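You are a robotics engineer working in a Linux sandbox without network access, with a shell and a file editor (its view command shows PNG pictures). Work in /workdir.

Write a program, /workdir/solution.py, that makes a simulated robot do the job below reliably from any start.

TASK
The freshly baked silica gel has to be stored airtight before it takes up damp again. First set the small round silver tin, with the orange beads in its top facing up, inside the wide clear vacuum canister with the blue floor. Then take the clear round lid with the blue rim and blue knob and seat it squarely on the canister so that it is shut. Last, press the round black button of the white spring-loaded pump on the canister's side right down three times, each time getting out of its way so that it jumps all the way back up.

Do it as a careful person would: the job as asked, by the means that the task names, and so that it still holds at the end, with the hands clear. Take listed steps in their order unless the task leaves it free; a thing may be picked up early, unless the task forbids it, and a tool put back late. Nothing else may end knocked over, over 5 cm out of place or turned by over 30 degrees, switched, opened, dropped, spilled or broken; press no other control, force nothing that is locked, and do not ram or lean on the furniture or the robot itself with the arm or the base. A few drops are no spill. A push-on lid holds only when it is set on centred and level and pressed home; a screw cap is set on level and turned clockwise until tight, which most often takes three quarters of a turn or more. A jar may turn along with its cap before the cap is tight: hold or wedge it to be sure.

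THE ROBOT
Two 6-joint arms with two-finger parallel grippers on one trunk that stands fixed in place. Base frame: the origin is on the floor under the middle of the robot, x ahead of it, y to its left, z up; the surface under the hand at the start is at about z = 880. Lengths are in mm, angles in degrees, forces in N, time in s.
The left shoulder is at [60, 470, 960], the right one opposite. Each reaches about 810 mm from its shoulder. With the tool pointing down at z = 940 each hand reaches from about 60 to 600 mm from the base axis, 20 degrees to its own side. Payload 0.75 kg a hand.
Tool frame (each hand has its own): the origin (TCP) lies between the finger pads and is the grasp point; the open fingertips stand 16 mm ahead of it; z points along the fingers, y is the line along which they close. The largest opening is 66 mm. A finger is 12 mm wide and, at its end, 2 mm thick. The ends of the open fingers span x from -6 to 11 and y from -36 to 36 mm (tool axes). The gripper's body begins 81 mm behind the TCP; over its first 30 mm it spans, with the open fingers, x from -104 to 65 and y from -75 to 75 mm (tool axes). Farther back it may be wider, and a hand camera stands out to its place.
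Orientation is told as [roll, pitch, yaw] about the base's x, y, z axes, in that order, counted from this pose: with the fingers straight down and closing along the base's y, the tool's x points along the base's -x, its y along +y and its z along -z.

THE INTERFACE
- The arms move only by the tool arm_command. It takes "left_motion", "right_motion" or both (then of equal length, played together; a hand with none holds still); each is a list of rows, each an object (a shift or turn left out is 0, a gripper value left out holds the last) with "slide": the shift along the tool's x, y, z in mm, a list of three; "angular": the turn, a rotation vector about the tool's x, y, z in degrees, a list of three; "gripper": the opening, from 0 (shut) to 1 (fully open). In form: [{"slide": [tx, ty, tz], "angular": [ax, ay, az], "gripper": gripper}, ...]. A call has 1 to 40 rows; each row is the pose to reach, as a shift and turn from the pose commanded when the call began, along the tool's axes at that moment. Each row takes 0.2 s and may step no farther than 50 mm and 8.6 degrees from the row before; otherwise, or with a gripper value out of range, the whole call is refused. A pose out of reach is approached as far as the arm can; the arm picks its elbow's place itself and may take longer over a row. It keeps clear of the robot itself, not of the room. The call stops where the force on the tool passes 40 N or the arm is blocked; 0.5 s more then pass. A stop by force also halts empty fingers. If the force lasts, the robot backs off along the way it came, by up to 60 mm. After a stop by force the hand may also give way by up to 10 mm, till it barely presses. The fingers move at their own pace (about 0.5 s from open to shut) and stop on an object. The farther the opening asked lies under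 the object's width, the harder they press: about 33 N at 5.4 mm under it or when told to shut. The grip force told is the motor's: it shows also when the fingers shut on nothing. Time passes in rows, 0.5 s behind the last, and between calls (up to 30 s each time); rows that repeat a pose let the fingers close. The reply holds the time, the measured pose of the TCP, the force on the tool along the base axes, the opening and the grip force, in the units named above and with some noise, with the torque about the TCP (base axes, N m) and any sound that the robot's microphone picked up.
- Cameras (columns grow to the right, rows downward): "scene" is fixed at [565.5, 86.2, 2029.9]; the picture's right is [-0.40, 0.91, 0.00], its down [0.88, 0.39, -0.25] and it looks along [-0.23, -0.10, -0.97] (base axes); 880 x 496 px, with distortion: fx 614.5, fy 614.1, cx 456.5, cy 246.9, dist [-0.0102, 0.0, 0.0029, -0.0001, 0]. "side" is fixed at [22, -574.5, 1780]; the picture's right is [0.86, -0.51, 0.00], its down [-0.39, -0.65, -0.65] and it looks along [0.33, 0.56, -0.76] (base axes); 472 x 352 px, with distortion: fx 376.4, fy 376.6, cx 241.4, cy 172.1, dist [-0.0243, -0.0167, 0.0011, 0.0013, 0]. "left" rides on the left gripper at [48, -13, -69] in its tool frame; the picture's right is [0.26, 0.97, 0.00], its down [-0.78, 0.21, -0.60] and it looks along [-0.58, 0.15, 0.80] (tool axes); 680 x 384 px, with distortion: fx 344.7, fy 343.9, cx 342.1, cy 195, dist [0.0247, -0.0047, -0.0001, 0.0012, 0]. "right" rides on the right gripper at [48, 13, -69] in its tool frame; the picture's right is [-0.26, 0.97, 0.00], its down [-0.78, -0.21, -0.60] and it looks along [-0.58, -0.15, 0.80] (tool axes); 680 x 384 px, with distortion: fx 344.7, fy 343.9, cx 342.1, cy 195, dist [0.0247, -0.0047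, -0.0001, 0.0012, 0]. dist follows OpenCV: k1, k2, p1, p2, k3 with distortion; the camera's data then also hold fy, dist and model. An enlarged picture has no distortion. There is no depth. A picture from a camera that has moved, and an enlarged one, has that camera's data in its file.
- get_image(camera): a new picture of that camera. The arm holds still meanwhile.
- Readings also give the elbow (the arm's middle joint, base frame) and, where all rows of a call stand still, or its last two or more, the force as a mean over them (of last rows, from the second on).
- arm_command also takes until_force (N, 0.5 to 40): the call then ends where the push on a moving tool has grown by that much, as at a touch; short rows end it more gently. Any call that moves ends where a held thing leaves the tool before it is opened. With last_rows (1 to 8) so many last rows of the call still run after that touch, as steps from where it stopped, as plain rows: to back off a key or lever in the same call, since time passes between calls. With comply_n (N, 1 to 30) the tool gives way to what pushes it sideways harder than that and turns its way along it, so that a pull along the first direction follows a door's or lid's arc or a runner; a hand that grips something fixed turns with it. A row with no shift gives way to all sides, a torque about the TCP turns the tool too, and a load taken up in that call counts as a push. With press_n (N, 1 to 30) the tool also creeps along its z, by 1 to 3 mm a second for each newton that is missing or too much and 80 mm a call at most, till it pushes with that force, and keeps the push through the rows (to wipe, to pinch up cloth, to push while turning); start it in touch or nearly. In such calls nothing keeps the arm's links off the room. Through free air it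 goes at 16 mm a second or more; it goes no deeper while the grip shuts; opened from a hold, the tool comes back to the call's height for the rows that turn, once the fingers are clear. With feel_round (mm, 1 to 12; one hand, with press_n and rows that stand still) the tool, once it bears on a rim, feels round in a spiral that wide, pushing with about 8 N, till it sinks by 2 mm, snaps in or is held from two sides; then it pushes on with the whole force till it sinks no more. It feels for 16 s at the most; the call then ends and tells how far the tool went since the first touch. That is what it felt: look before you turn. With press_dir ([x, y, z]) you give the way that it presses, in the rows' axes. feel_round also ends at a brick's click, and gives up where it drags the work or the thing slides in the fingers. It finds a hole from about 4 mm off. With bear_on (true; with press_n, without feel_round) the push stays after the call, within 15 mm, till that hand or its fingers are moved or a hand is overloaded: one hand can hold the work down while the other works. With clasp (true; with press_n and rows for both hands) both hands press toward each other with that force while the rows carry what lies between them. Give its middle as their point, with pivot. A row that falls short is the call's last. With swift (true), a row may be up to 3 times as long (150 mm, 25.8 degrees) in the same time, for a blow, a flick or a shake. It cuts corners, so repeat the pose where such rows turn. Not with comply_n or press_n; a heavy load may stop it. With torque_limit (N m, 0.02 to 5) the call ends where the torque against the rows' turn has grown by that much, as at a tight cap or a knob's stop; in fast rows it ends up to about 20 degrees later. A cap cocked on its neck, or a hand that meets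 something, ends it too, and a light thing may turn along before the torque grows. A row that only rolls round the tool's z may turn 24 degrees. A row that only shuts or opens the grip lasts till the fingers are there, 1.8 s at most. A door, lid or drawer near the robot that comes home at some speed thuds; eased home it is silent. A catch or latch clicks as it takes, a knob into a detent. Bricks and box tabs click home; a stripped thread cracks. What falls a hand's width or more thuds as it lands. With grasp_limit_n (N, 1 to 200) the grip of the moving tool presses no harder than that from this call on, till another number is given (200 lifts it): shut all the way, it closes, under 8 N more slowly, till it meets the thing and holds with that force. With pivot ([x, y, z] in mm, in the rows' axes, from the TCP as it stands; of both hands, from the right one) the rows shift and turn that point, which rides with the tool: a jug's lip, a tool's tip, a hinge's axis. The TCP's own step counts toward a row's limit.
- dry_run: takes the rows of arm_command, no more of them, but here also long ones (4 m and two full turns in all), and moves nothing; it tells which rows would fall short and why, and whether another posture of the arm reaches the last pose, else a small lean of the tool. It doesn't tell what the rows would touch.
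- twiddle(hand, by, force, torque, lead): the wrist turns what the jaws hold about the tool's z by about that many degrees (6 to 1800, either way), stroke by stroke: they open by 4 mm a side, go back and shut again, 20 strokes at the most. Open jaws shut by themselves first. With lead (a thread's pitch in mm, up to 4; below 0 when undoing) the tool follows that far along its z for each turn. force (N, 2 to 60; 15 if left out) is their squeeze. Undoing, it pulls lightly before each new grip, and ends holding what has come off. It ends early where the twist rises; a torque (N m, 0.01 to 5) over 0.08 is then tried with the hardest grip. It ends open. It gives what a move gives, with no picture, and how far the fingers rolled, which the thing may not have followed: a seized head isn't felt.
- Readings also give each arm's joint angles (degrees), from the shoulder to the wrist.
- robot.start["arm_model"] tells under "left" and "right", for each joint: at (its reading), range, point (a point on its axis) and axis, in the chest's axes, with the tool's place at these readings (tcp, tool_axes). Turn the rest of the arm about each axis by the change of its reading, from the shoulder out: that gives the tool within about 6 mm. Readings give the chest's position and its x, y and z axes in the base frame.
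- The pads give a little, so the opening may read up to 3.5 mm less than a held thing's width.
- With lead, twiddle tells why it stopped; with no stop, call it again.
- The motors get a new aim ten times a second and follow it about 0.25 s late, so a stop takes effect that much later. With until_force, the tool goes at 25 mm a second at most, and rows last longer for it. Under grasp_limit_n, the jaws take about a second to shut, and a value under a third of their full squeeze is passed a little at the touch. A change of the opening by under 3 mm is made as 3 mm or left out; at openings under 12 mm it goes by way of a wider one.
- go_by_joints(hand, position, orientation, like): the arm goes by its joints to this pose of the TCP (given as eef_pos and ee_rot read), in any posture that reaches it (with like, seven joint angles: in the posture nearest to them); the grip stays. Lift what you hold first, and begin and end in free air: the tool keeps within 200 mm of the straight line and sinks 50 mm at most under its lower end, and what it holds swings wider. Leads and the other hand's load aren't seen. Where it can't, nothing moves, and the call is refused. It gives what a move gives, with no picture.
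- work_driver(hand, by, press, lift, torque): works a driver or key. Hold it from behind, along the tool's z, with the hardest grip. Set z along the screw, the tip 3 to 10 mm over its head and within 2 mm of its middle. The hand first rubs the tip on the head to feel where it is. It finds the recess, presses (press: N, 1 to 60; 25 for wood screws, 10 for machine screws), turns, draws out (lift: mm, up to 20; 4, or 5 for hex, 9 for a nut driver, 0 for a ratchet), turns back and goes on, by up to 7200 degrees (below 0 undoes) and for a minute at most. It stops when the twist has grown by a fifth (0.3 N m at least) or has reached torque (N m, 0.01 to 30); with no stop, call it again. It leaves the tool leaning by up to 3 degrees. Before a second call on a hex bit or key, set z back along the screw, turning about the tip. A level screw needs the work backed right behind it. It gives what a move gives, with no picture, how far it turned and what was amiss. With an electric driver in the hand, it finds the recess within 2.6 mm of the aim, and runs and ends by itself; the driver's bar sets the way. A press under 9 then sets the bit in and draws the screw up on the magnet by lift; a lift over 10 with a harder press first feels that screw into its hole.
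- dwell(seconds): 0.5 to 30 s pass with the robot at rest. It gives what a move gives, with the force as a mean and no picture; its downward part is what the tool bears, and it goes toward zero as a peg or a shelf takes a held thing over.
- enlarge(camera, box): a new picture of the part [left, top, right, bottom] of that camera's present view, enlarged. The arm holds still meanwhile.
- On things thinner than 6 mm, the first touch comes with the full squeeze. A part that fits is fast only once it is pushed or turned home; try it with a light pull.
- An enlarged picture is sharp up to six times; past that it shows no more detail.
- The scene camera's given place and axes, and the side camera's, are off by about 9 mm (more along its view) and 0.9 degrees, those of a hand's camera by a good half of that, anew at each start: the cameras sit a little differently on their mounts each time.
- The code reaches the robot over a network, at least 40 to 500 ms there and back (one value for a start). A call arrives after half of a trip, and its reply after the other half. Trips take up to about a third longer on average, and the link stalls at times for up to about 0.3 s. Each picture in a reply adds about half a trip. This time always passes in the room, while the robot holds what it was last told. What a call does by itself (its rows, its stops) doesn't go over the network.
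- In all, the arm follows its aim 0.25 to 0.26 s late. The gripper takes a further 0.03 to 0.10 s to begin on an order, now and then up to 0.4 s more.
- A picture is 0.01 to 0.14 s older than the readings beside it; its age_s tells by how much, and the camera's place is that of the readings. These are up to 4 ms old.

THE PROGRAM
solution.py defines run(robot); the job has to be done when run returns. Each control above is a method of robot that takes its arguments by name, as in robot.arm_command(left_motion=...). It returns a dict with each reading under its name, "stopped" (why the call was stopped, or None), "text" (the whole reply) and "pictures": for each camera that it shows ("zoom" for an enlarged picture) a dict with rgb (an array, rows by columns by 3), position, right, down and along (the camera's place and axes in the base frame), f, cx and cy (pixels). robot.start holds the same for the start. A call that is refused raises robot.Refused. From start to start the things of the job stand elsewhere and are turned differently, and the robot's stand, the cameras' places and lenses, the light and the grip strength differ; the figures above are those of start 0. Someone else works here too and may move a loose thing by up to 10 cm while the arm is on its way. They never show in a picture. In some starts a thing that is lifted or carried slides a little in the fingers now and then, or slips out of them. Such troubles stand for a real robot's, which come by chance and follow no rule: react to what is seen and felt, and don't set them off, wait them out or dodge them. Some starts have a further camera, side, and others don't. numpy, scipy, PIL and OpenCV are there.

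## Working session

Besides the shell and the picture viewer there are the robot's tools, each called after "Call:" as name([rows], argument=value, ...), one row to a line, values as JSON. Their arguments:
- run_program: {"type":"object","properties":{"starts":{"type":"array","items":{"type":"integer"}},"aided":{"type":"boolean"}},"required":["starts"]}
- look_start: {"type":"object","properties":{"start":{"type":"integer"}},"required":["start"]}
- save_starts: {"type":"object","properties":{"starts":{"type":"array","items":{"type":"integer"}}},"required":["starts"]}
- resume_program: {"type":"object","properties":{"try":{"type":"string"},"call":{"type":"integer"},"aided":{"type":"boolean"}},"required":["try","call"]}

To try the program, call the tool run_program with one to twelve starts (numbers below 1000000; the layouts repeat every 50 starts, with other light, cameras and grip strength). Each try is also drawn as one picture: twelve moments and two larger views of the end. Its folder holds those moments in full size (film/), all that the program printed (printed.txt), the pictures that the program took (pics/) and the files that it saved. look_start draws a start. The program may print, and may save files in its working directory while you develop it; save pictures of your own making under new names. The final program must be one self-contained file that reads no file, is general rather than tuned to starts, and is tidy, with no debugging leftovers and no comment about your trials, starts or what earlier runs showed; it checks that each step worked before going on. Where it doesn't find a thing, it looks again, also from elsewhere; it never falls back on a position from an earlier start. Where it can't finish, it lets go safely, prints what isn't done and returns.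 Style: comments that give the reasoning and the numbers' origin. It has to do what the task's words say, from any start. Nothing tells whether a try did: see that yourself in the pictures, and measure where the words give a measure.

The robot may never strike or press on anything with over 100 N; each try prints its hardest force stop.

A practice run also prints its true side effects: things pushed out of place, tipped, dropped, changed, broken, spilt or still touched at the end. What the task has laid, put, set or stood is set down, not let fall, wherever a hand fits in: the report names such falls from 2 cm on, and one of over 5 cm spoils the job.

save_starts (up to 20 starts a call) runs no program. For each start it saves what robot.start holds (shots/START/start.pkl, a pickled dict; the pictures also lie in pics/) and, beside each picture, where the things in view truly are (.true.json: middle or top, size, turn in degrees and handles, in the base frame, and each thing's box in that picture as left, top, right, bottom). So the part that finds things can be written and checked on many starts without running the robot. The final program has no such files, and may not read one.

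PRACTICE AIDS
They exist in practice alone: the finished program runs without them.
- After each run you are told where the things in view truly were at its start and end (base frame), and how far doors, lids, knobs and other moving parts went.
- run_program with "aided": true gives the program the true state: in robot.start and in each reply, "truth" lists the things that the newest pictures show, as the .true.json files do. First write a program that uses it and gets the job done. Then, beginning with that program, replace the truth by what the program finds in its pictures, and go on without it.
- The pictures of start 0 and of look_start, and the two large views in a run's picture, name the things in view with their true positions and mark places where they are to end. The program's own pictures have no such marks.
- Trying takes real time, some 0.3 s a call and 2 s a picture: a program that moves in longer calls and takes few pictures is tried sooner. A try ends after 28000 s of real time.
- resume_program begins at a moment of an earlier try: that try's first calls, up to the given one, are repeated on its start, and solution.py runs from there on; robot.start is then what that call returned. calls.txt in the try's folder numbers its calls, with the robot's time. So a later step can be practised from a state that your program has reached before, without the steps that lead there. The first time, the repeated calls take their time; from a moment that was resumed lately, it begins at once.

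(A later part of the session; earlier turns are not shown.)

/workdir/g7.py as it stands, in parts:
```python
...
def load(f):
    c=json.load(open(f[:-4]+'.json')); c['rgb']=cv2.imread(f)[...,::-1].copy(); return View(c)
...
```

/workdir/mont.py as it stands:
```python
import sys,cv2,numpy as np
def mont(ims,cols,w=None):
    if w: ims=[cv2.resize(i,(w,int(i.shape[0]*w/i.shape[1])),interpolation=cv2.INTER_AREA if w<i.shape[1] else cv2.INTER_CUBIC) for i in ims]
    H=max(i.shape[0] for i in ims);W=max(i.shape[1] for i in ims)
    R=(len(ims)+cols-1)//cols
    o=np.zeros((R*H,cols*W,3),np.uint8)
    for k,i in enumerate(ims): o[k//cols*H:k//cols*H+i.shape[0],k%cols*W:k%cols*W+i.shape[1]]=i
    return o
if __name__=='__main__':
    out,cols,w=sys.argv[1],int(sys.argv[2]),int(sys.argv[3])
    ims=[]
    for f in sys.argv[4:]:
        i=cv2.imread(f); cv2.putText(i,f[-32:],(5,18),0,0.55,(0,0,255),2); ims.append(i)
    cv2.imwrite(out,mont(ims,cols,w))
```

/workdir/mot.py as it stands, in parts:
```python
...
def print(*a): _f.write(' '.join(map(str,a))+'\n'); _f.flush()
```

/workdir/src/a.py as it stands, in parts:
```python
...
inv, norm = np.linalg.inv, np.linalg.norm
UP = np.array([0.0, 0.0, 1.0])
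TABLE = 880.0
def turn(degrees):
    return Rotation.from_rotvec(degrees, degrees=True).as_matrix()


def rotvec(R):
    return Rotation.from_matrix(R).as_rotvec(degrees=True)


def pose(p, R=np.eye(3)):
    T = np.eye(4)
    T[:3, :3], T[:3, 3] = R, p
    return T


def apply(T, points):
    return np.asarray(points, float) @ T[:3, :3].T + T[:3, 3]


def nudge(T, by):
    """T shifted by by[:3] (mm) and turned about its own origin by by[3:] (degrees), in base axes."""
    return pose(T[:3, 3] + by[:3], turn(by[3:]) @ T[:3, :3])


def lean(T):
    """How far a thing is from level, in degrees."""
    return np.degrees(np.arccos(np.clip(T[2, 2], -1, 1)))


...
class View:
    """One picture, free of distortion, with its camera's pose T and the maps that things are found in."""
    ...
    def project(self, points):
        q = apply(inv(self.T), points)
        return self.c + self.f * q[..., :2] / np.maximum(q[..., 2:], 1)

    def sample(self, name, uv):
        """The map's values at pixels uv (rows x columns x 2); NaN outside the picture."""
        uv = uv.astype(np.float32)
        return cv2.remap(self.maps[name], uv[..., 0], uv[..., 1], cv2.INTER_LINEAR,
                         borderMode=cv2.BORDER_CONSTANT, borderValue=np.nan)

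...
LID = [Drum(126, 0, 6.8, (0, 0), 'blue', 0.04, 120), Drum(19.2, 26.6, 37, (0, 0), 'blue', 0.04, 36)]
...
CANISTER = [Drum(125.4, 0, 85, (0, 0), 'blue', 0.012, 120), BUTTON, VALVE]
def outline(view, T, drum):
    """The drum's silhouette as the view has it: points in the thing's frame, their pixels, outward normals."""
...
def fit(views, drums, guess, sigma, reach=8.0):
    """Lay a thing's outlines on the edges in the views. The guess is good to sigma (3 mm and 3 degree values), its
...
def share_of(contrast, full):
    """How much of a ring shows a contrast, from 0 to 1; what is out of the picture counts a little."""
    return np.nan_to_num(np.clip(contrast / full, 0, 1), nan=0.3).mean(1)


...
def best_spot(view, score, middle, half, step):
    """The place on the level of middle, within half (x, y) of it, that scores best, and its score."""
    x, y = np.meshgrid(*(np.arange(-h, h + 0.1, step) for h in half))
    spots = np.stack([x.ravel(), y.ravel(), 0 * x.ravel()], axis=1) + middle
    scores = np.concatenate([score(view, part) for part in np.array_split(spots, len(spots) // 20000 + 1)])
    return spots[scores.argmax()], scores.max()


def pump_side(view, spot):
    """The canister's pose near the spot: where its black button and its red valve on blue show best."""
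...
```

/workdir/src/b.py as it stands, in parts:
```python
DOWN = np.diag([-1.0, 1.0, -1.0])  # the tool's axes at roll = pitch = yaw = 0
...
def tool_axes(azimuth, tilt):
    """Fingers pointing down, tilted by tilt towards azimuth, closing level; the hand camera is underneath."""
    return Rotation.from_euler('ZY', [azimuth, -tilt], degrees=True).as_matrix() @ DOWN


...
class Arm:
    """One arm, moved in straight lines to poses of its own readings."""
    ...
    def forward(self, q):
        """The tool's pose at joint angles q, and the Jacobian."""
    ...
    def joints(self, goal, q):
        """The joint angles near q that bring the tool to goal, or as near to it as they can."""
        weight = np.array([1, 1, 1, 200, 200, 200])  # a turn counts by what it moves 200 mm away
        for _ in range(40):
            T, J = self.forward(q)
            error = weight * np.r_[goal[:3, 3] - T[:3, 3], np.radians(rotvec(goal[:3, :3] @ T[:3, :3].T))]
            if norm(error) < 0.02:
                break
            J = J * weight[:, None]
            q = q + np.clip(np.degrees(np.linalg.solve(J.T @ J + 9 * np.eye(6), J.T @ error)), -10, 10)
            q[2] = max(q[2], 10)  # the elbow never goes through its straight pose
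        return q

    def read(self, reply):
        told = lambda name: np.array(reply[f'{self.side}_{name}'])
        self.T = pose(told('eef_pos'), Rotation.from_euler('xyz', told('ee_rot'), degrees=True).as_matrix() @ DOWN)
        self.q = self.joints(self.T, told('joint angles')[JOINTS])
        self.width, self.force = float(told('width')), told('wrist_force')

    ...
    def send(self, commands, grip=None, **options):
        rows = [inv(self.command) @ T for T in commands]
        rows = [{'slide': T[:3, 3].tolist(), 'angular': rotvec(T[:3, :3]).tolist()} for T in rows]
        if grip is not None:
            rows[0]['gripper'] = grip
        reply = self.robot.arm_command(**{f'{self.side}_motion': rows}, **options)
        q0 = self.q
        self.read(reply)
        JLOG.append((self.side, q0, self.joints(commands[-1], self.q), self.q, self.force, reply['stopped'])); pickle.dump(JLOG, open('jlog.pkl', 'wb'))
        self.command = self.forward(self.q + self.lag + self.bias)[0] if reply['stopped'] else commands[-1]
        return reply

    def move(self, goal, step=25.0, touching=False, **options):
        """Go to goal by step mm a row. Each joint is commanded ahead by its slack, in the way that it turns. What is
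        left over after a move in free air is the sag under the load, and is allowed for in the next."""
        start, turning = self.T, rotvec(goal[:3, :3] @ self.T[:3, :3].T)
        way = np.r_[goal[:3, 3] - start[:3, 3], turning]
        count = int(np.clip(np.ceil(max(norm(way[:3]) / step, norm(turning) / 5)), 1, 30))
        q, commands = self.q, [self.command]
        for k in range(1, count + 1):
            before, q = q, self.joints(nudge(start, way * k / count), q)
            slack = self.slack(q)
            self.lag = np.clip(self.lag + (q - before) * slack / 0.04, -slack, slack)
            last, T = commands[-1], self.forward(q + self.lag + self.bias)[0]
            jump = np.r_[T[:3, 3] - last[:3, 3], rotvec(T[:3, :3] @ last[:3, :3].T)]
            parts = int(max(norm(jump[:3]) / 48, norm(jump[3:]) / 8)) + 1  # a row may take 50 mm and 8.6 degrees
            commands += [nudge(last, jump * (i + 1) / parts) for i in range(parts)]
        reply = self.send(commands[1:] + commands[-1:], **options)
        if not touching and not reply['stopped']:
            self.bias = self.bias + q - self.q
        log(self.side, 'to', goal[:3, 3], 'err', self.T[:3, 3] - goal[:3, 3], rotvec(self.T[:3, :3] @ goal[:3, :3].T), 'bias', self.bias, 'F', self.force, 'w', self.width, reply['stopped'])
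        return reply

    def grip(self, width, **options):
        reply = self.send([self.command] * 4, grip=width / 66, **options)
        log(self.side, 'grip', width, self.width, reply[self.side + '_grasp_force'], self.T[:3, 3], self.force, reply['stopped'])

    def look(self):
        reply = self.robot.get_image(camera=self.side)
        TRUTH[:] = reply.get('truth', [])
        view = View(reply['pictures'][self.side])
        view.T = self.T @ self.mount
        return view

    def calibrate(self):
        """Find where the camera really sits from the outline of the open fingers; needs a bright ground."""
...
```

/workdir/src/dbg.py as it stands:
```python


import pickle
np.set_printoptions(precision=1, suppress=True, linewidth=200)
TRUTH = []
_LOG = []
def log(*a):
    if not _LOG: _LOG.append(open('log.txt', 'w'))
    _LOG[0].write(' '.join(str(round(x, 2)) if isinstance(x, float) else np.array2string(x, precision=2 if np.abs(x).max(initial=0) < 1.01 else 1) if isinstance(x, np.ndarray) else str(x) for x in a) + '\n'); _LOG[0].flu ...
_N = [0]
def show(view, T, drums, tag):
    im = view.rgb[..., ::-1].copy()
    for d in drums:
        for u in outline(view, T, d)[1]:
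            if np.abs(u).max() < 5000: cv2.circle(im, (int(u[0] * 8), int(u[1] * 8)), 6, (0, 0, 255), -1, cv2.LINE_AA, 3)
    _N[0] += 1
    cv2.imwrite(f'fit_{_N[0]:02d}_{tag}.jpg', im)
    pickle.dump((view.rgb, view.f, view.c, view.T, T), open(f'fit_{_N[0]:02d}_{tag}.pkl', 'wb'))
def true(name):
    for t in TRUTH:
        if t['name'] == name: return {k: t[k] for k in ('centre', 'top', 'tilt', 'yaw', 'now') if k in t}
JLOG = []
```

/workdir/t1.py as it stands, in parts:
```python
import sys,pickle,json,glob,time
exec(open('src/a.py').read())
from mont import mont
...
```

```bash
cd /workdir && cat runs/011_start0/log.txt runs/011_start2/log.txt && python3 mont.py v/a.png 4 480 runs/011_start*/fit_*.jpg
```

```text
scene [ 354. -268.  880.] 0.9885719
right to [ 283.9 -316.1 1000. ] err [ 0.2 -0.5 -3.4] [-0.43  0.19 -0.05] bias [-0.12 -0.39 -0.3   0.46  0.29 -0.35] F [ 1.  -1.5  7.2] w 66.0 None
right mount [ 0.2 -2.6 -9.1  0.3 -0.2  0.2] 1.0
coarse [ 356. -269.  880.] 1.0
tin [ 356.9 -264.7  879.9] [ 0.87 -0.23 -0.  ] [1.] {'centre': [356.0, -266.0, 891.0], 'tilt': 0, 'yaw': 155.0}
right to [ 309.7 -298.   951.9] err [ 0.1 -1.4  1. ] [-0.32  0.   -0.25] bias [-0.1 -0.2 -0.2  1.3 -0.2 -1.2] F [-0.7  1.4  9.2] w 66.0 None
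tin [ 357.5 -267.   881.3] [ 0.83 -0.24 -0.  ] [1.] {'centre': [356.0, -266.0, 891.0], 'tilt': 0, 'yaw': 155.0} [-5.3 -0.4 91.8]
right to [ 314.6 -296.8  908.4] err [ 1.  -0.4  0.3] [-0.11 -0.23 -0.25] bias [-0.2 -0.2 -0.1  2.8 -0.1 -2.7] F [0.7 0.2 8.3] w 66.0 None
tin [ 358.2 -268.9  882.1] [ 1.  -0.4 -0. ] [1.] {'centre': [356.0, -266.0, 891.0], 'tilt': 0, 'yaw': 155.0} [-25.9  -0.7  51.5]
right to [ 331.8 -287.5  909.4] err [-0.8 -0.5 -1.6] [0.16 0.32 0.02] bias [ 0.1 -0.3 -0.3  1.  -0.  -1. ] F [-10.4  -4.6   0.4] w 66.0 None
tin [ 358.3 -269.1  882.2] [ 0.93 -0.24 -0.  ] [1.] {'centre': [356.0, -266.0, 891.0], 'tilt': 0, 'yaw': 155.0} [-12.   -0.3  40.2]
right to [ 352.5 -273.4  909.8] err [-0.3  1.8  0.9] [-0.33 -0.07  0.35] bias [-0.4 -0.4  0.   2.4 -0.4 -2.2] F [-9.5 -8.3 -2.3] w 66.0 None
tin [ 357.9 -267.9  882.4] [ 0.7  -0.16 -0.  ] [0.72] {'centre': [356.0, -265.0, 891.0], 'tilt': 0, 'yaw': 157.0} [10.9 -0.3 26.9]
right grip 0 64.0 33.1 [ 352.3 -271.2  911. ] [-2.1 -3.2  1.9] None
tin [ 357.7 -267.2  882.5] [0.61 0.01 0.  ] [0.72] {'centre': [356.0, -264.0, 891.0], 'tilt': 0, 'yaw': 157.0}
right to [ 352.3 -271.2 1071. ] err [-3.   3.6 -4.3] [0.7 0.3 1.3] bias [-0.37 -0.33 -0.88  0.54  0.49 -0.3 ] F [  1.    0.8 -10.2] w 64.0 None
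tin [ 352.8 -263.7 1039.2] [0.8 0.1 1.3] [0.4] {'centre': [354.0, -263.0, 1048.0], 'tilt': 0, 'yaw': 157.0}
scene [ 518. -236.  880.] 1.0
right to [ 442.3 -274.7 1000. ] err [-1.7 -1.4 -3.4] [ 0.36  0.74 -0.02] bias [ 0.4 -0.  -0.5 -1.3 -0.   1. ] F [0.3 2.1 6.7] w 66.0 None
right mount [-4.8  3.   2.7 -0.   0.2  0.6] 0.81
coarse [ 499. -234.  880.] 0.825
tin [ 502.  -229.6  875. ] [-0.7  1.6  0. ] [0.85] {'centre': [503.0, -224.0, 891.0], 'tilt': 0, 'yaw': -75.0}
right to [ 453.4 -254.7  949.3] err [-0.5  1.9 -0.9] [-0.13  0.17  0.38] bias [ 0.2 -0.3 -0.3 -1.5 -0.2  1.3] F [-11.8  -7.3  -0.5] w 66.0 None
tin [ 503.7 -230.3  875.9] [-1.   1.3  0. ] [0.96] {'centre': [503.0, -224.0, 891.0], 'tilt': 0, 'yaw': -75.0} [-6.9 -3.6 91. ]
right to [ 458.1 -253.4  905.1] err [3.7 2.2 9.5] [ 0.4 -1.5  0.6] bias [ 0.2  0.5  0.2 -1.4  0.1  2. ] F [ 0.3 -0.6 15.3] w 66.0 None
tin [ 502.3 -232.5  874.9] [-0.8   0.68  0.01] [0.1] {'centre': [456.0, -258.0, 891.0], 'tilt': 0, 'yaw': -69.0} [-13.8  -1.7  58.1]
right to [ 408.4 -278.5 1034.6] err [-1.4 -2.7 -7.1] [-0.2  1.3 -1.1] bias [ 0.4  0.1 -0.4 -1.2 -0.2  0.7] F [ 0.9 -0.4 -9.6] w 66.0 None
scene [ 470. -276.  880.] 1.0
right to [ 393.2 -312.4 1000. ] err [ 0.93 -0.03  0.9 ] [ 0.12 -0.06  0.02] bias [ 0.5  0.  -0.2 -1.5 -0.2  1.1] F [11.8  7.   2.4] w 66.0 None
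coarse [ 445. -271.  880.] 0.5761718
tin [ 449.3 -265.3  874.1] [-0.9  1.1  0. ] [0.65] {'centre': [451.0, -261.0, 891.0], 'tilt': 0, 'yaw': -70.0}
right to [ 399.3 -288.5  948.2] err [-0.6  2.5  0.2] [ 0.07 -0.07  0.64] bias [ 0.3 -0.  -0.1 -2.  -0.1  1.9] F [ 2.1 -0.4  8. ] w 66.0 None
tin [ 451.9 -267.3  875.6] [-1.2  1.3  0. ] [1.] {'centre': [451.0, -261.0, 891.0], 'tilt': 0, 'yaw': -70.0} [-6.2 -6.1 91.7]
right to [ 405.7 -288.9  904.8] err [-0.77  0.8  -0.99] [0.07 0.16 0.08] bias [ 0.2 -0.1 -0.2 -2.3  0.   2.1] F [2.4 0.9 8.2] w 66.0 None
tin [ 453.7 -267.3  876.3] [-1.   1.1  0. ] [0.89] {'centre': [451.0, -261.0, 891.0], 'tilt': 0, 'yaw': -70.0} [-29.3  -1.9  52. ]
right to [ 425.4 -280.4  904.8] err [-0.8  -0.28 -0.63] [ 0.01  0.28 -0.46] bias [ 0.1 -0.1 -0.2 -1.8 -0.2  1. ] F [-12.4  -5.8  -1. ] w 66.0 None
tin [ 453.4 -267.   877.2] [-1.1  1.2  0. ] [0.99] {'centre': [451.0, -261.0, 891.0], 'tilt': 0, 'yaw': -70.0} [-11.9   0.5  40.1]
right to [ 447.8 -269.4  905.1] err [-0.1   0.27 -0.66] [-0.18 -0.24  0.16] bias [-0.1 -0.2 -0.3 -1.   0.1  0.5] F [-13.4  -5.8  -0.8] w 66.0 None
tin [ 453.8 -266.5  878.3] [-1.1  1.2  0. ] [0.69] {'centre': [451.0, -261.0, 891.0], 'tilt': 0, 'yaw': -70.0} [ 8.9  0.  25.4]
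right grip 0 64.0 32.4 [ 448.8 -269.9  904.4] [-8.6 -5.1  2.3] None
tin [ 454.9 -267.6  878.2] [-1.2  1.4  0. ] [0.69] {'centre': [452.0, -262.0, 891.0], 'tilt': 0, 'yaw': -70.0}
right to [ 448.8 -269.9 1064.4] err [ 1.  -5.  -2.8] [-0.15 -0.07 -0.41] bias [ 0.6  0.  -1.1 -1.   0.6  0.7] F [-0.3  0.2 -9.9] w 64.0 None
tin [ 456.4 -272.2 1035. ] [-0.9  1.1 -0.4] [0.36] {'centre': [453.0, -269.0, 1049.0], 'tilt': 1, 'yaw': -71.0}
```

View /workdir/v/a.png

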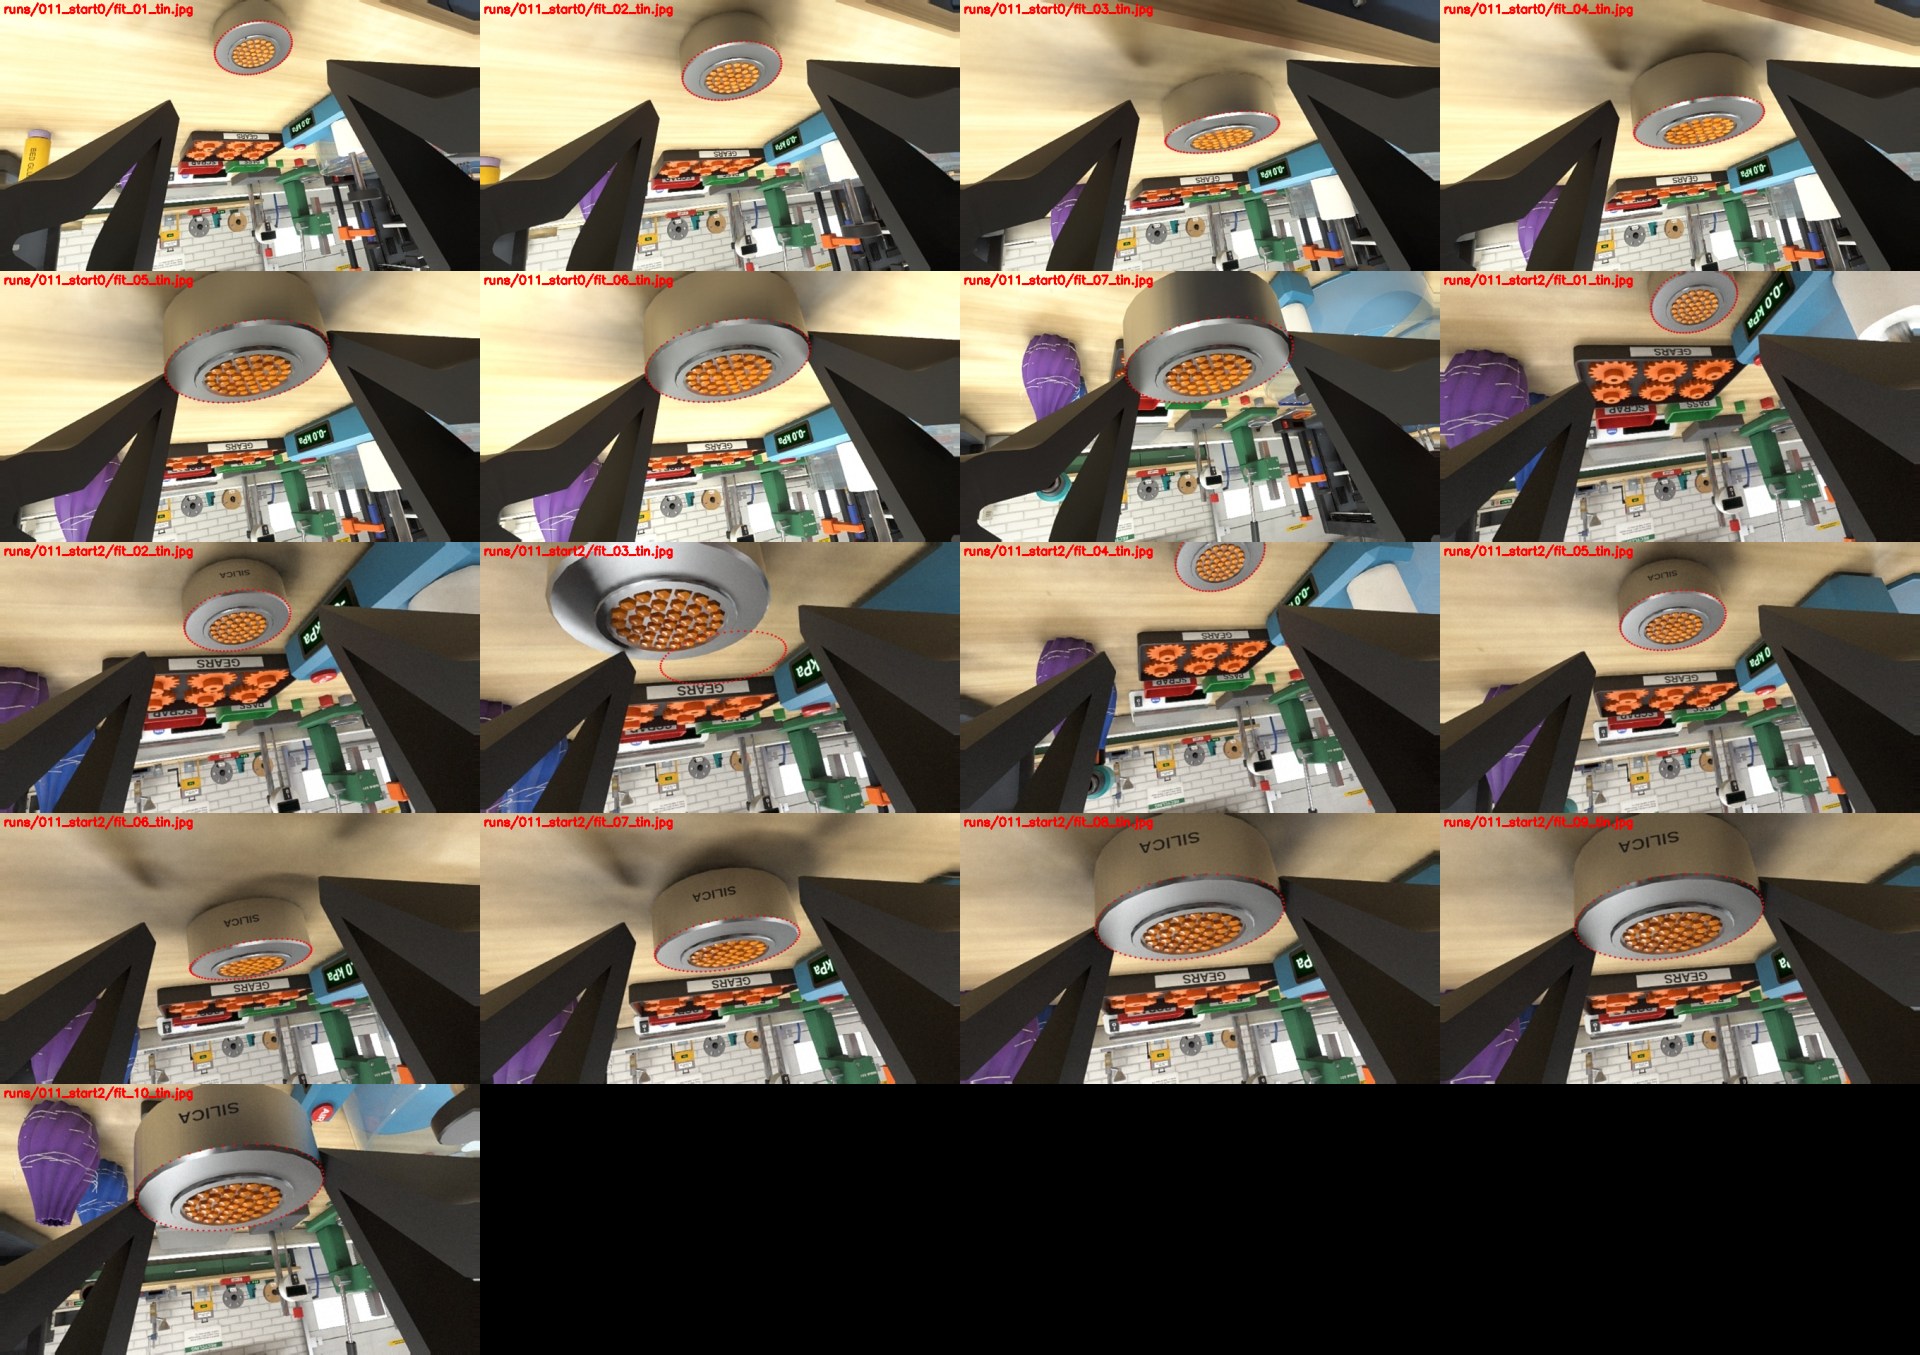

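```bash
cd /workdir && cat > t4.py <<'EOF'
import pickle,sys,numpy as np
np.set_printoptions(precision=2,suppress=True,linewidth=170,floatmode='fixed',sign=' ')
for f in sys.argv[1:]:
    for s,q0,c,q,F,st in pickle.load(open(f+'/jlog.pkl','rb')): print(s[0],' '.join(f'{a:7.2f}:{b:5.2f}' for a,b in zip(q-q0,c-q)),'q5 %.0f'%q[4],st or '')
    print()
EOF
python3 t4.py runs/011_start0 runs/011_start2
```

```text
r   34.60: 0.03  -17.65: 0.27   50.52: 0.10   -0.46: 0.36  -67.87: 0.09    0.35:-0.25 q5 41 
r   -0.51:-0.29   10.72: 0.53    2.68: 0.24    1.23: 1.42  -14.30:-0.44   -0.96:-1.29 q5 27 
r   -0.43:-0.36    7.76: 0.50    4.40: 0.29    1.64: 2.87  -12.45:-0.29   -2.00:-2.83 q5 14 
r   -0.89:-0.10    3.85: 0.40   -3.20:-0.70    5.11: 1.11   -0.43:-0.21   -5.52:-1.07 q5 14 
r    0.84:-0.24    4.63: 0.41   -5.31:-0.39   -3.65: 2.29    0.68:-0.19    3.59:-2.12 q5 15 
r    0.02:-0.26    0.03: 0.38   -0.16:-0.23    0.12: 2.17    0.23:-0.42   -0.18:-1.94 q5 15 
r   -0.03:-0.23  -12.94:-1.12  -21.04:-1.28   -0.80: 0.44   33.94: 0.69    1.08:-0.20 q5 49 

r  -33.03: 0.28  -23.74: 0.87   75.56:-0.06    1.33:-1.23  -86.96:-0.22  -60.62: 0.94 q5 36 
r    2.73: 0.37    8.14: 0.67   -0.23:-0.68   -3.35:-1.58   -6.49:-0.38    4.47: 1.45 q5 29 
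r   -0.18: 0.05    4.33: 1.43    2.56: 0.59   -2.10:-1.53   -8.66:-0.07    1.34: 2.06 q5 20 
r    0.29: 0.51  -19.80:-0.75   -1.16:-0.75    1.38:-1.11   22.17: 0.05   -0.42: 0.65 q5 43 
r   -4.32: 0.37   -4.01:-0.77    9.62: 0.24    3.03:-1.41   -7.09:-0.39   -4.69: 0.99 q5 35 
r    4.57: 0.43    8.20: 0.81    2.47: 0.30   -5.63:-2.13   -9.10:-0.26    8.08: 1.98 q5 26 
r   -0.75: 0.03    6.36: 0.71    2.96: 0.24   -2.31:-2.43   -8.78:-0.18    2.32: 2.17 q5 18 
r   -0.43:-0.09    3.37: 0.74   -4.26:-0.59    0.33:-1.69    0.79:-0.04   -0.21: 0.90 q5 18 
r   -0.14:-0.22    4.06: 0.71   -5.30:-0.73    0.52:-0.95    0.91: 0.27   -1.40: 0.36 q5 19 
r   -0.16:-0.06    0.17: 0.55   -0.36:-0.36    0.16:-1.10    0.49:-0.23   -0.29: 0.66 q5 20 
r   -0.63: 0.41  -11.50:-0.91  -18.79:-1.48    3.69:-0.90   30.20: 0.83   -4.63: 0.59 q5 50 
```

```bash
cd /workdir && python3 - <<'EOF'
s=open('src/b.py').read()
s=s.replace("self.forward(self.q + self.lag + self.bias)[0] if","nudge(self.forward(self.q + self.lag)[0], self.bias) if")
s=s.replace("last, T = commands[-1], self.forward(q + self.lag + self.bias)[0]","last, T = commands[-1], nudge(self.forward(q + self.lag)[0], self.bias)")
s=s.replace("jump = np.r_[T[:3, 3] - last[:3, 3], rotvec(T[:3, :3] @ last[:3, :3].T)]","jump = between(last, T)")
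s=s.replace("""        start, turning = self.T, rotvec(goal[:3, :3] @ self.T[:3, :3].T)
        way = np.r_[goal[:3, 3] - start[:3, 3], turning]
        count = int(np.clip(np.ceil(max(norm(way[:3]) / step, norm(turning) / 5)), 1, 30))
""","""        start, way = self.T, between(self.T, goal)
        count = int(np.clip(np.ceil(max(norm(way[:3]) / step, norm(way[3:]) / 5)), 1, 30))
""")
s=s.replace("self.bias = self.bias + q - self.q","self.bias = self.bias + between(self.T, self.forward(q)[0])")
s=s.replace("error = weight * np.r_[goal[:3, 3] - T[:3, 3], np.radians(rotvec(goal[:3, :3] @ T[:3, :3].T))]","error = weight * between(T, goal) * np.repeat([1, np.pi / 180], 3)")
s=s.replace("'F', self.force, 'w', self.width, reply['stopped'])","'F', self.force, 'w', self.width, reply['stopped'], sound(reply))")
open('src/b.py','w').write(s)
s=open('src/a.py').read()
s=s.replace('''def lean(T):''','''def between(A, B):
    """The nudge that takes pose A to pose B."""
    return np.r_[B[:3, 3] - A[:3, 3], rotvec(B[:3, :3] @ A[:3, :3].T)]


def shifted(T, by):
    return pose(T[:3, 3] + by, T[:3, :3])


def lean(T):''')
s+='''

def slide_to_match(view, drums, guess, half):
    """The guess, shifted level by up to half mm to where its outlines have the most contrast."""
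    shapes = [(drum, *outline(view, guess, drum._replace(n=24))) for drum in drums]
    pixels = 3.5 * view.f / norm(guess[:3, 3] - view.T[:3, 3])

    def score(view, spots):
        total = 0
        for drum, points, _, out in shapes:
            uv = view.project(spots[:, None] + points @ guess[:3, :3].T)
            contrast = view.sample(drum.map, uv - pixels * out) - view.sample(drum.map, uv + pixels * out)
            total += share_of(contrast, 5 * drum.fall)
        return total

    return pose(best_spot(view, score, guess[:3, 3], (half, half), 2)[0], guess[:3, :3])
'''
open('src/a.py','w').write(s)
EOF
cat >> src/dbg.py <<'EOF'
def sound(reply):
    return ' '.join(l for l in reply['text'].split('\n') if any(w in l.lower() for w in ('sound', 'click', 'thud', 'hiss', 'heard')))
EOF
cat > exp.py <<'EOF'


def zoom(robot, whole, point, half):
    u = whole.project(point); h = half * whole.f / norm(point - whole.T[:3, 3]); H, W = whole.rgb.shape[:2]
    box = [max(0, int(u[0] - h)), max(0, int(u[1] - h)), min(W, int(u[0] + h)), min(H, int(u[1] + h))]
    r = robot.enlarge(camera='scene', box=box); TRUTH[:] = r.get('truth', [])
    return View(r['pictures']['zoom'])


def seen(v, drums, guess, sigma, reach, tag, name):
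    T, sup = fit([v], drums, guess, sigma, reach); show(v, T, drums, tag); log(tag, T[:3, 3], rotvec(T[:3, :3]), sup, true(name))
    return T, sup


def run(robot):
    R, L = Arm(robot, 'right'), Arm(robot, 'left')
    for attempt in range(3):
        S = View(robot.get_image(camera='scene')['pictures']['scene'])
        p, q = best_spot(S, lid_score, [500, 0, TABLE], (230, 620), 4)
        lid_s, sup = seen(zoom(robot, S, p, 160), LID, pose(p), [10, 10, 15, .6, .6, 1], 8, 'lid_s', 'canister lid')
        c, q = best_spot(S, canister_score, [500, 0, lid_s[2, 3]], (230, 620), 4)
        can_s, sup = seen(zoom(robot, S, c + 50 * UP, 210), CANISTER, pump_side(S, c), [10, 10, 3, .6, .6, 3], 6, 'can_s', 'vacuum canister inside')
        az = np.degrees(np.arctan2(*(p - L.shoulder)[1::-1])); A = tool_axes(az, 35); fw = turn(az * UP)[:, 0]
        L.move(pose(p - 100 * fw + 150 * UP, tool_axes(az, 20)), step=35)
        if attempt == 0: L.calibrate()
        v = L.look()
        lid, sup = seen(v, LID, slide_to_match(v, LID, pose(p), 50), [10, 10, 10, 3, 3, 1], 12, 'lid', 'canister lid')
        def at(back, up):
            B = lid[:3, :3] @ A
            return pose(apply(lid, -back * fw + (up + 32) * UP) - B @ [0, 0, 3], B)
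        for back, up in ((45, 50), (25, 20), (0, 0)):
            L.move(at(back, up), step=12)
            lid, sup = seen(L.look(), LID, lid, [3, 3, 3, 1, 1, 1], 6, 'lid', 'canister lid')
            if sup[1] < 0.4: break
        else: break
        L.move(shifted(L.T, -100 * fw + 150 * UP))
    L.grip(0)
    lid, sup = seen(L.look(), LID, lid, [3, 3, 3, 1, 1, 1], 6, 'lid', 'canister lid')
    held = inv(L.T) @ lid; off = lid[:3, 3] - lid_s[:3, 3]; log('off', off)
    L.move(shifted(L.T, 125 * UP), step=20)
    lid, sup = seen(L.look(), LID, L.T @ held, [3, 3, 3, 3, 3, 1], 6, 'lid', 'canister lid')
    c = can_s[:3, 3] + off; az2 = np.degrees(np.arctan2(*(c - L.shoulder)[1::-1]))
    goal = pose(c + 85 * UP, turn((az2 - az) * UP) @ lid[:3, :3])
    for up in (40, 20, 10):
        L.move(shifted(goal, up * UP) @ inv(held), step=25)
        seen(L.look(), LID, L.T @ held, [3, 3, 3, 3, 3, 1], 6, 'lid', 'canister lid')
        v = zoom(robot, S, can_s[:3, 3] + 85 * UP, 170)
        now, sup = seen(v, LID, slide_to_match(v, LID, pose((L.T @ held)[:3, 3] - off), 30), [10, 10, 10, 3, 3, 1], 6, 'lid_s', 'canister lid')
        off = (L.T @ held)[:3, 3] - now[:3, 3]; log('off', off, 'rel', now[:3, 3] - can_s[:3, 3])
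        goal[:3, 3] = can_s[:3, 3] + off + 85 * UP
    for up in (5, 0, -5, -10, -15, -20):
        r = L.move(shifted(goal, up * UP) @ inv(held), step=5, touching=True)
        v = zoom(robot, S, can_s[:3, 3] + 85 * UP, 170)
        now, sup = seen(v, LID, now, [10, 10, 10, 3, 3, 1], 6, 'lid_s', 'canister lid'); log('rel', now[:3, 3] - can_s[:3, 3])
    log(r['text'])
    L.grip(66)
    L.move(shifted(L.T, 60 * UP - 50 * turn(az2 * UP)[:, 0]), touching=True)
    L.move(pose([300, 470, 1160], DOWN), step=35)
    now, sup = seen(zoom(robot, S, can_s[:3, 3] + 85 * UP, 170), LID, now, [10, 10, 10, 3, 3, 1], 6, 'lid_s', 'canister lid'); log('rel', now[:3, 3] - can_s[:3, 3])
EOF
cat src/a.py src/b.py src/dbg.py exp.py > solution.py
```

```text
(no output)
```

Call:
run_program(starts=[0], aided=true)

```text
start 0: the program ran to its end; ended at 45 s after 41 calls; force stops 0; side effects: none; picture: runs/012_start0/film.png
truly, at the start (base frame, mm): silica gel tin middle [356.0, -266.0, 891.0], turned 155.0 degrees; vacuum canister inside top [490.0, 60.0, 886.0], turned 0.0 degrees; canister lid middle [450.0, 350.0, 898.0], turned 90.0 degrees; vacuum canister middle [490.0, 37.0, 922.0], turned 0.0 degrees; vacuum pump middle [440.0, -90.0, 1014.0], slid to -0.0 (shut 0.0, open 45.0); glue dauber middle [610.0, -480.0, 928.0], turned -90.0 degrees; filament spool middle [710.0, -499.0, 1169.0], turned -180.0 degrees; spiral vase middle [620.0, -350.0, 940.0], turned -43.0 degrees; star knob middle [618.0, 502.0, 897.0], turned 68.0 degrees; star knob middle [620.0, 441.0, 897.0], turned 36.0 degrees; star knob middle [619.0, 377.0, 897.0], turned 31.0 degrees; glue tin middle [610.0, -570.0, 885.0], turned 90.0 degrees; parts tray middle [650.0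, 440.0, 889.0], turned -90.0 degrees; plate sponge middle [605.0, 670.0, 894.0]
truly, at the end (base frame, mm): silica gel tin middle [356.0, -266.0, 891.0], turned 155.0 degrees; vacuum canister inside top [489.0, 60.0, 886.0], turned 0.0 degrees; canister lid middle [489.0, 55.0, 983.0], turned 63.0 degrees; vacuum canister middle [489.0, 37.0, 922.0], turned 0.0 degrees; vacuum pump middle [440.0, -91.0, 1014.0], slid to -0.0 (shut 0.0, open 45.0); glue dauber middle [610.0, -480.0, 928.0], turned -90.0 degrees; filament spool middle [710.0, -499.0, 1169.0], turned -180.0 degrees; spiral vase middle [620.0, -350.0, 940.0], turned -43.0 degrees; glue tin middle [610.0, -570.0, 885.0], turned 90.0 degrees; star knob middle [618.0, 502.0, 897.0], turned 68.0 degrees; star knob middle [620.0, 441.0, 897.0], turned 36.0 degrees; star knob middle [619.0, 377.0, 897.0], turned 31.0 degrees
truly, parts that move: vacuum pump slides from 0 (shut) to 45 (open) mm: -0 at the start, -0 to -0 on the way, -0 at the end; assembly bench drawer two slides from 0 (shut) to 380 (open) mm: 0 at the start, 0 to 0 on the way, 0 at the end; printer twenty-one power switch turns from -9 (shut) to 9 (open) degrees: 9 at the start, 9 to 9 on the way, 9 at the end; air valve slides from 0 (shut) to 2 (open) mm: -0 at the start, -0 to -0 on the way, -0 at the end
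```

```bash
cd /workdir && cat runs/012_start0/log.txt && python3 mont.py v/a.png 5 390 runs/012_start*/fit_*.jpg
```

```text
lid_s [451.1 357.9 904.7] [ 0.26 -0.01 -0.  ] [0.97 0.78] {'centre': [450.0, 350.0, 898.0], 'tilt': 0, 'yaw': 90.0}
can_s [488.9  65.2 890.9] [-0.4 -0.4  1. ] [0.43 1.   1.  ] {'top': [490.0, 60.0, 886.0], 'yaw': 0.0}
left to [ 353.5  390.2 1030. ] err [-0.4  1.  -2. ] [ 0.55  0.57 -0.26] bias [ 0.4 -1.   2.  -0.5 -0.6  0.3] F [-0.1  1.4  7.1] w 66.0 None 
left mount [ 3.5  4.8 -3.5 -0.4 -0.3 -0.4] 0.95
lid [446.3 345.6 879.7] [-1.4  0.6 -0. ] [0.59 0.86] {'centre': [450.0, 350.0, 898.0], 'tilt': 0, 'yaw': 90.0}
left to [402.1 360.  964.3] err [-1.1 -1.5 -1.4] [-0.12 -0.09 -0.14] bias [ 1.5  0.5  3.4 -0.4 -0.5  0.4] F [ 0.1 -2.   8.4] w 66.0 None 
lid [448.1 352.1 879.5] [-0.9   0.49 -0.  ] [0.47 1.  ] {'centre': [450.0, 350.0, 898.0], 'tilt': 0, 'yaw': 90.0}
left to [422.8 360.  934. ] err [-0.4  1.3 -0.3] [-0.37  0.15  0.33] bias [ 1.9 -0.8  3.7 -0.1 -0.6  0.1] F [-12.1   2.   -0.6] w 66.0 None 
lid [448.1 353.1 879.8] [-0.98  0.41 -0.  ] [0.38 0.86] {'centre': [450.0, 350.0, 898.0], 'tilt': 0, 'yaw': 90.0}
left to [446.7 354.1 914.2] err [-1.   1.  -0.8] [ 0.47  0.24 -0.16] bias [ 2.9 -1.8  4.6 -0.5 -0.9  0.2] F [-12.7   4.5   0.5] w 66.0 None 
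lid [450.4 353.9 879.4] [-0.56  0.02  0.  ] [0.17 0.64] {'centre': [450.0, 350.0, 898.0], 'tilt': 0, 'yaw': 90.0}
left grip 0 39.0 32.4 [446.9 354.9 913.6] [-9.4  4.9  2.7] None
lid [449.  354.3 880. ] [-0.96  0.1   0.  ] [0.18 0.39] {'centre': [451.0, 350.0, 899.0], 'tilt': 0, 'yaw': 90.0}
off [ -2.1  -3.6 -24.7]
left to [ 446.9  354.9 1038.6] err [ 1.5 -0.9 -1. ] [-0.01  0.31  0.14] bias [ 1.4 -0.9  5.6 -0.5 -1.2  0.1] F [  2.1   1.  -12.1] w 39.0 None 
lid [ 451.6  352.7 1003.9] [-0.96 -0.05  0.14] [0.12 0.53] {'centre': [453.0, 351.0, 1022.0], 'tilt': 0, 'yaw': 91.0}
left to [ 485.1   63.1 1024.9] err [ -0.9   0.4 -14.5] [ 1.3 -0.  -0. ] bias [ 2.3 -1.3 20.  -1.8 -1.2  0.1] F [-15.8  15.4  -7.9] w 39.0 None 
lid [485.3  62.5 977.2] [  0.4   0.4 -28.4] [0.15 0.47] {'centre': [487.0, 57.0, 995.0], 'tilt': 1, 'yaw': 63.0}
lid_s [488.3  65.  998.9] [ 1.1 -0.2  0. ] [0.78 0.25] {'centre': [487.0, 57.0, 995.0], 'tilt': 1, 'yaw': 63.0}
off [ -2.5  -2.3 -22.2] rel [ -0.5  -0.2 108. ]
left to [ 484.7   64.5 1007.4] err [ 1.5 -0.3 -1.5] [ 0.27  0.22 -0.05] bias [ 0.8 -1.  21.5 -2.1 -1.4  0.2] F [ 18.5 -19.    1.3] w 39.0 None 
lid [487.   62.9 972.9] [ -0.6   0.5 -28.4] [0.16 0.44] {'centre': [488.0, 58.0, 990.0], 'tilt': 0, 'yaw': 63.0}
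lid_s [490.1  65.2 994.3] [ 0.35  0.38 -0.  ] [0.78 0.17] {'centre': [488.0, 58.0, 990.0], 'tilt': 0, 'yaw': 63.0}
off [ -2.3  -2.4 -22. ] rel [  1.2  -0.  103.3]
left to [484.8  64.4 997.6] err [ 1.5 -0.1  3.9] [-0.54 -0.53 -0.01] bias [-0.6 -1.  17.6 -1.5 -0.8  0.2] F [ 18.  -17.2   2.2] w 39.0 None 
lid [488.2  61.9 968. ] [ -0.9  -0.4 -28.4] [0.11 0.58] {'centre': [488.0, 57.0, 986.0], 'tilt': 1, 'yaw': 63.0}
lid_s [490.   64.9 989.7] [-0.09  0.16  0.  ] [0.78 0.19] {'centre': [488.0, 57.0, 986.0], 'tilt': 1, 'yaw': 63.0}
off [ -1.7  -2.5 -21.8] rel [ 1.1 -0.3 98.7]
left to [485.5  64.3 992.8] err [-0.7  0.1  6.3] [-0.57  0.04  0.6 ] bias [-0.6 -1.  17.6 -1.5 -0.8  0.2] F [-6.8  8.6  0.8] w 39.0 None 
lid_s [488.4  65.2 987.6] [-0.16  0.59  0.  ] [0.79 0.19] {'centre': [487.0, 58.0, 983.0], 'tilt': 0, 'yaw': 63.0}
rel [-0.4  0.  96.7]
left to [485.5  64.3 987.8] err [ 0.5 -1.  11.2] [-0.97 -0.41  0.5 ] bias [-0.6 -1.  17.6 -1.5 -0.8  0.2] F [ 3.4 -1.3  9.7] w 39.0 None 
lid_s [489.3  64.  987.4] [-0.09  0.7   0.  ] [0.76 0.14] {'centre': [488.0, 57.0, 983.0], 'tilt': 0, 'yaw': 63.0}
rel [ 0.5 -1.1 96.5]
left to [485.5  64.3 982.8] err [ 1.7 -1.6 16.1] [-1.3 -1.   0.6] bias [-0.6 -1.  17.6 -1.5 -0.8  0.2] F [ 1.1 -2.3 11.6] w 39.0 None 
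lid_s [490.5  62.9 987.1] [0.8 1.5 0. ] [0.78 0.28] {'centre': [489.0, 56.0, 983.0], 'tilt': 0, 'yaw': 63.0}
rel [ 1.7 -2.3 96.2]
left to [485.5  64.3 977.8] err [ 2.  -1.7 20.9] [-2.  -1.4  0.5] bias [-0.6 -1.  17.6 -1.5 -0.8  0.2] F [ 1.9 -3.6 14.5] w 39.0 None 
lid_s [490.7  62.7 987.3] [0.7 1.2 0. ] [0.78 0.39] {'centre': [489.0, 55.0, 983.0], 'tilt': 0, 'yaw': 63.0}
rel [ 1.8 -2.5 96.4]
left to [485.5  64.3 972.8] err [ 2.1 -1.6 25.8] [-2.4 -1.9  0.6] bias [-0.6 -1.  17.6 -1.5 -0.8  0.2] F [ 1.5 -0.8 16.6] w 39.0 None 
lid_s [490.7  62.7 987.4] [0.7 1.2 0. ] [0.77 0.42] {'centre': [489.0, 55.0, 983.0], 'tilt': 0, 'yaw': 63.0}
rel [ 1.9 -2.5 96.4]
left to [485.5  64.3 967.8] err [ 2.5 -2.2 30.7] [-2.5 -2.1  0.7] bias [-0.6 -1.  17.6 -1.5 -0.8  0.2] F [-4.3  3.2 15.5] w 39.0 None 
lid_s [491.   62.5 987.3] [0.6 1.1 0. ] [0.75 0.39] {'centre': [489.0, 55.0, 983.0], 'tilt': 0, 'yaw': 63.0}
rel [ 2.2 -2.7 96.3]
time: 37.4
left_eef_pos: [488.0, 62.1, 998.5]
left_ee_rot: [-1.3, -38.2, -41.8]
left_wrist_force: [-4.3, 3.2, 15.5]
left_ft_torque: [-0.12, -0.17, 0.31]
left_width: 39.0
left_grasp_force: 32.9
left_joint angles: [43.5, 23.2, 0.0, 77.7, 0.3, 40.9, 1.1]
left_elbow: [185.0, 351.0, 1212.0]
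right_eef_pos: [300.3, -470.4, 1157.9]
right_ee_rot: [-0.2, 0.5, 0.0]
right_wrist_force: [0.4, 0.9, 0.1]
right_ft_torque: [0.04, -0.01, -0.03]
right_width: 66.0
right_grasp_force: 0.1
right_joint angles: [0.1, -19.2, 0.0, 90.8, -0.2, 109.0, -0.1]
right_elbow: [17.1, -469.9, 1262.8]
left joints allow a turn about the tool's z of: [170.0, -170.0]
chest position: [-0.4, 0.1, 960.1]
chest axes: [[1.0, 0.0, 0.0003], [0.0, 1.0, -0.0001], [-0.0003, 0.0001, 1.0]]
left grip 66 65.5 0.1 [490.   64.9 990.1] [ 0.3  2.8 11.5] None
left to [ 453.9   99.5 1050.1] err [-0.2 -2.1  7.9] [-0.28 -0.42 -0.04] bias [-0.6 -1.  17.6 -1.5 -0.8  0.2] F [ 14.4 -15.    3. ] w 66.0 None 
left to [ 300.  470. 1160.] err [ 0.2 -1.3 18.3] [-1.6 -0.8  0.3] bias [-0.83  0.34 -0.68  0.07 -0.04 -0.12] F [ 1.5 -2.7 -9.7] w 66.0 None 
lid_s [490.3  62.1 988.7] [ 0.18 -0.53  0.01] [0.85 0.61] {'centre': [489.0, 55.0, 983.0], 'tilt': 0, 'yaw': 63.0}
rel [ 1.5 -3.1 97.8]
```

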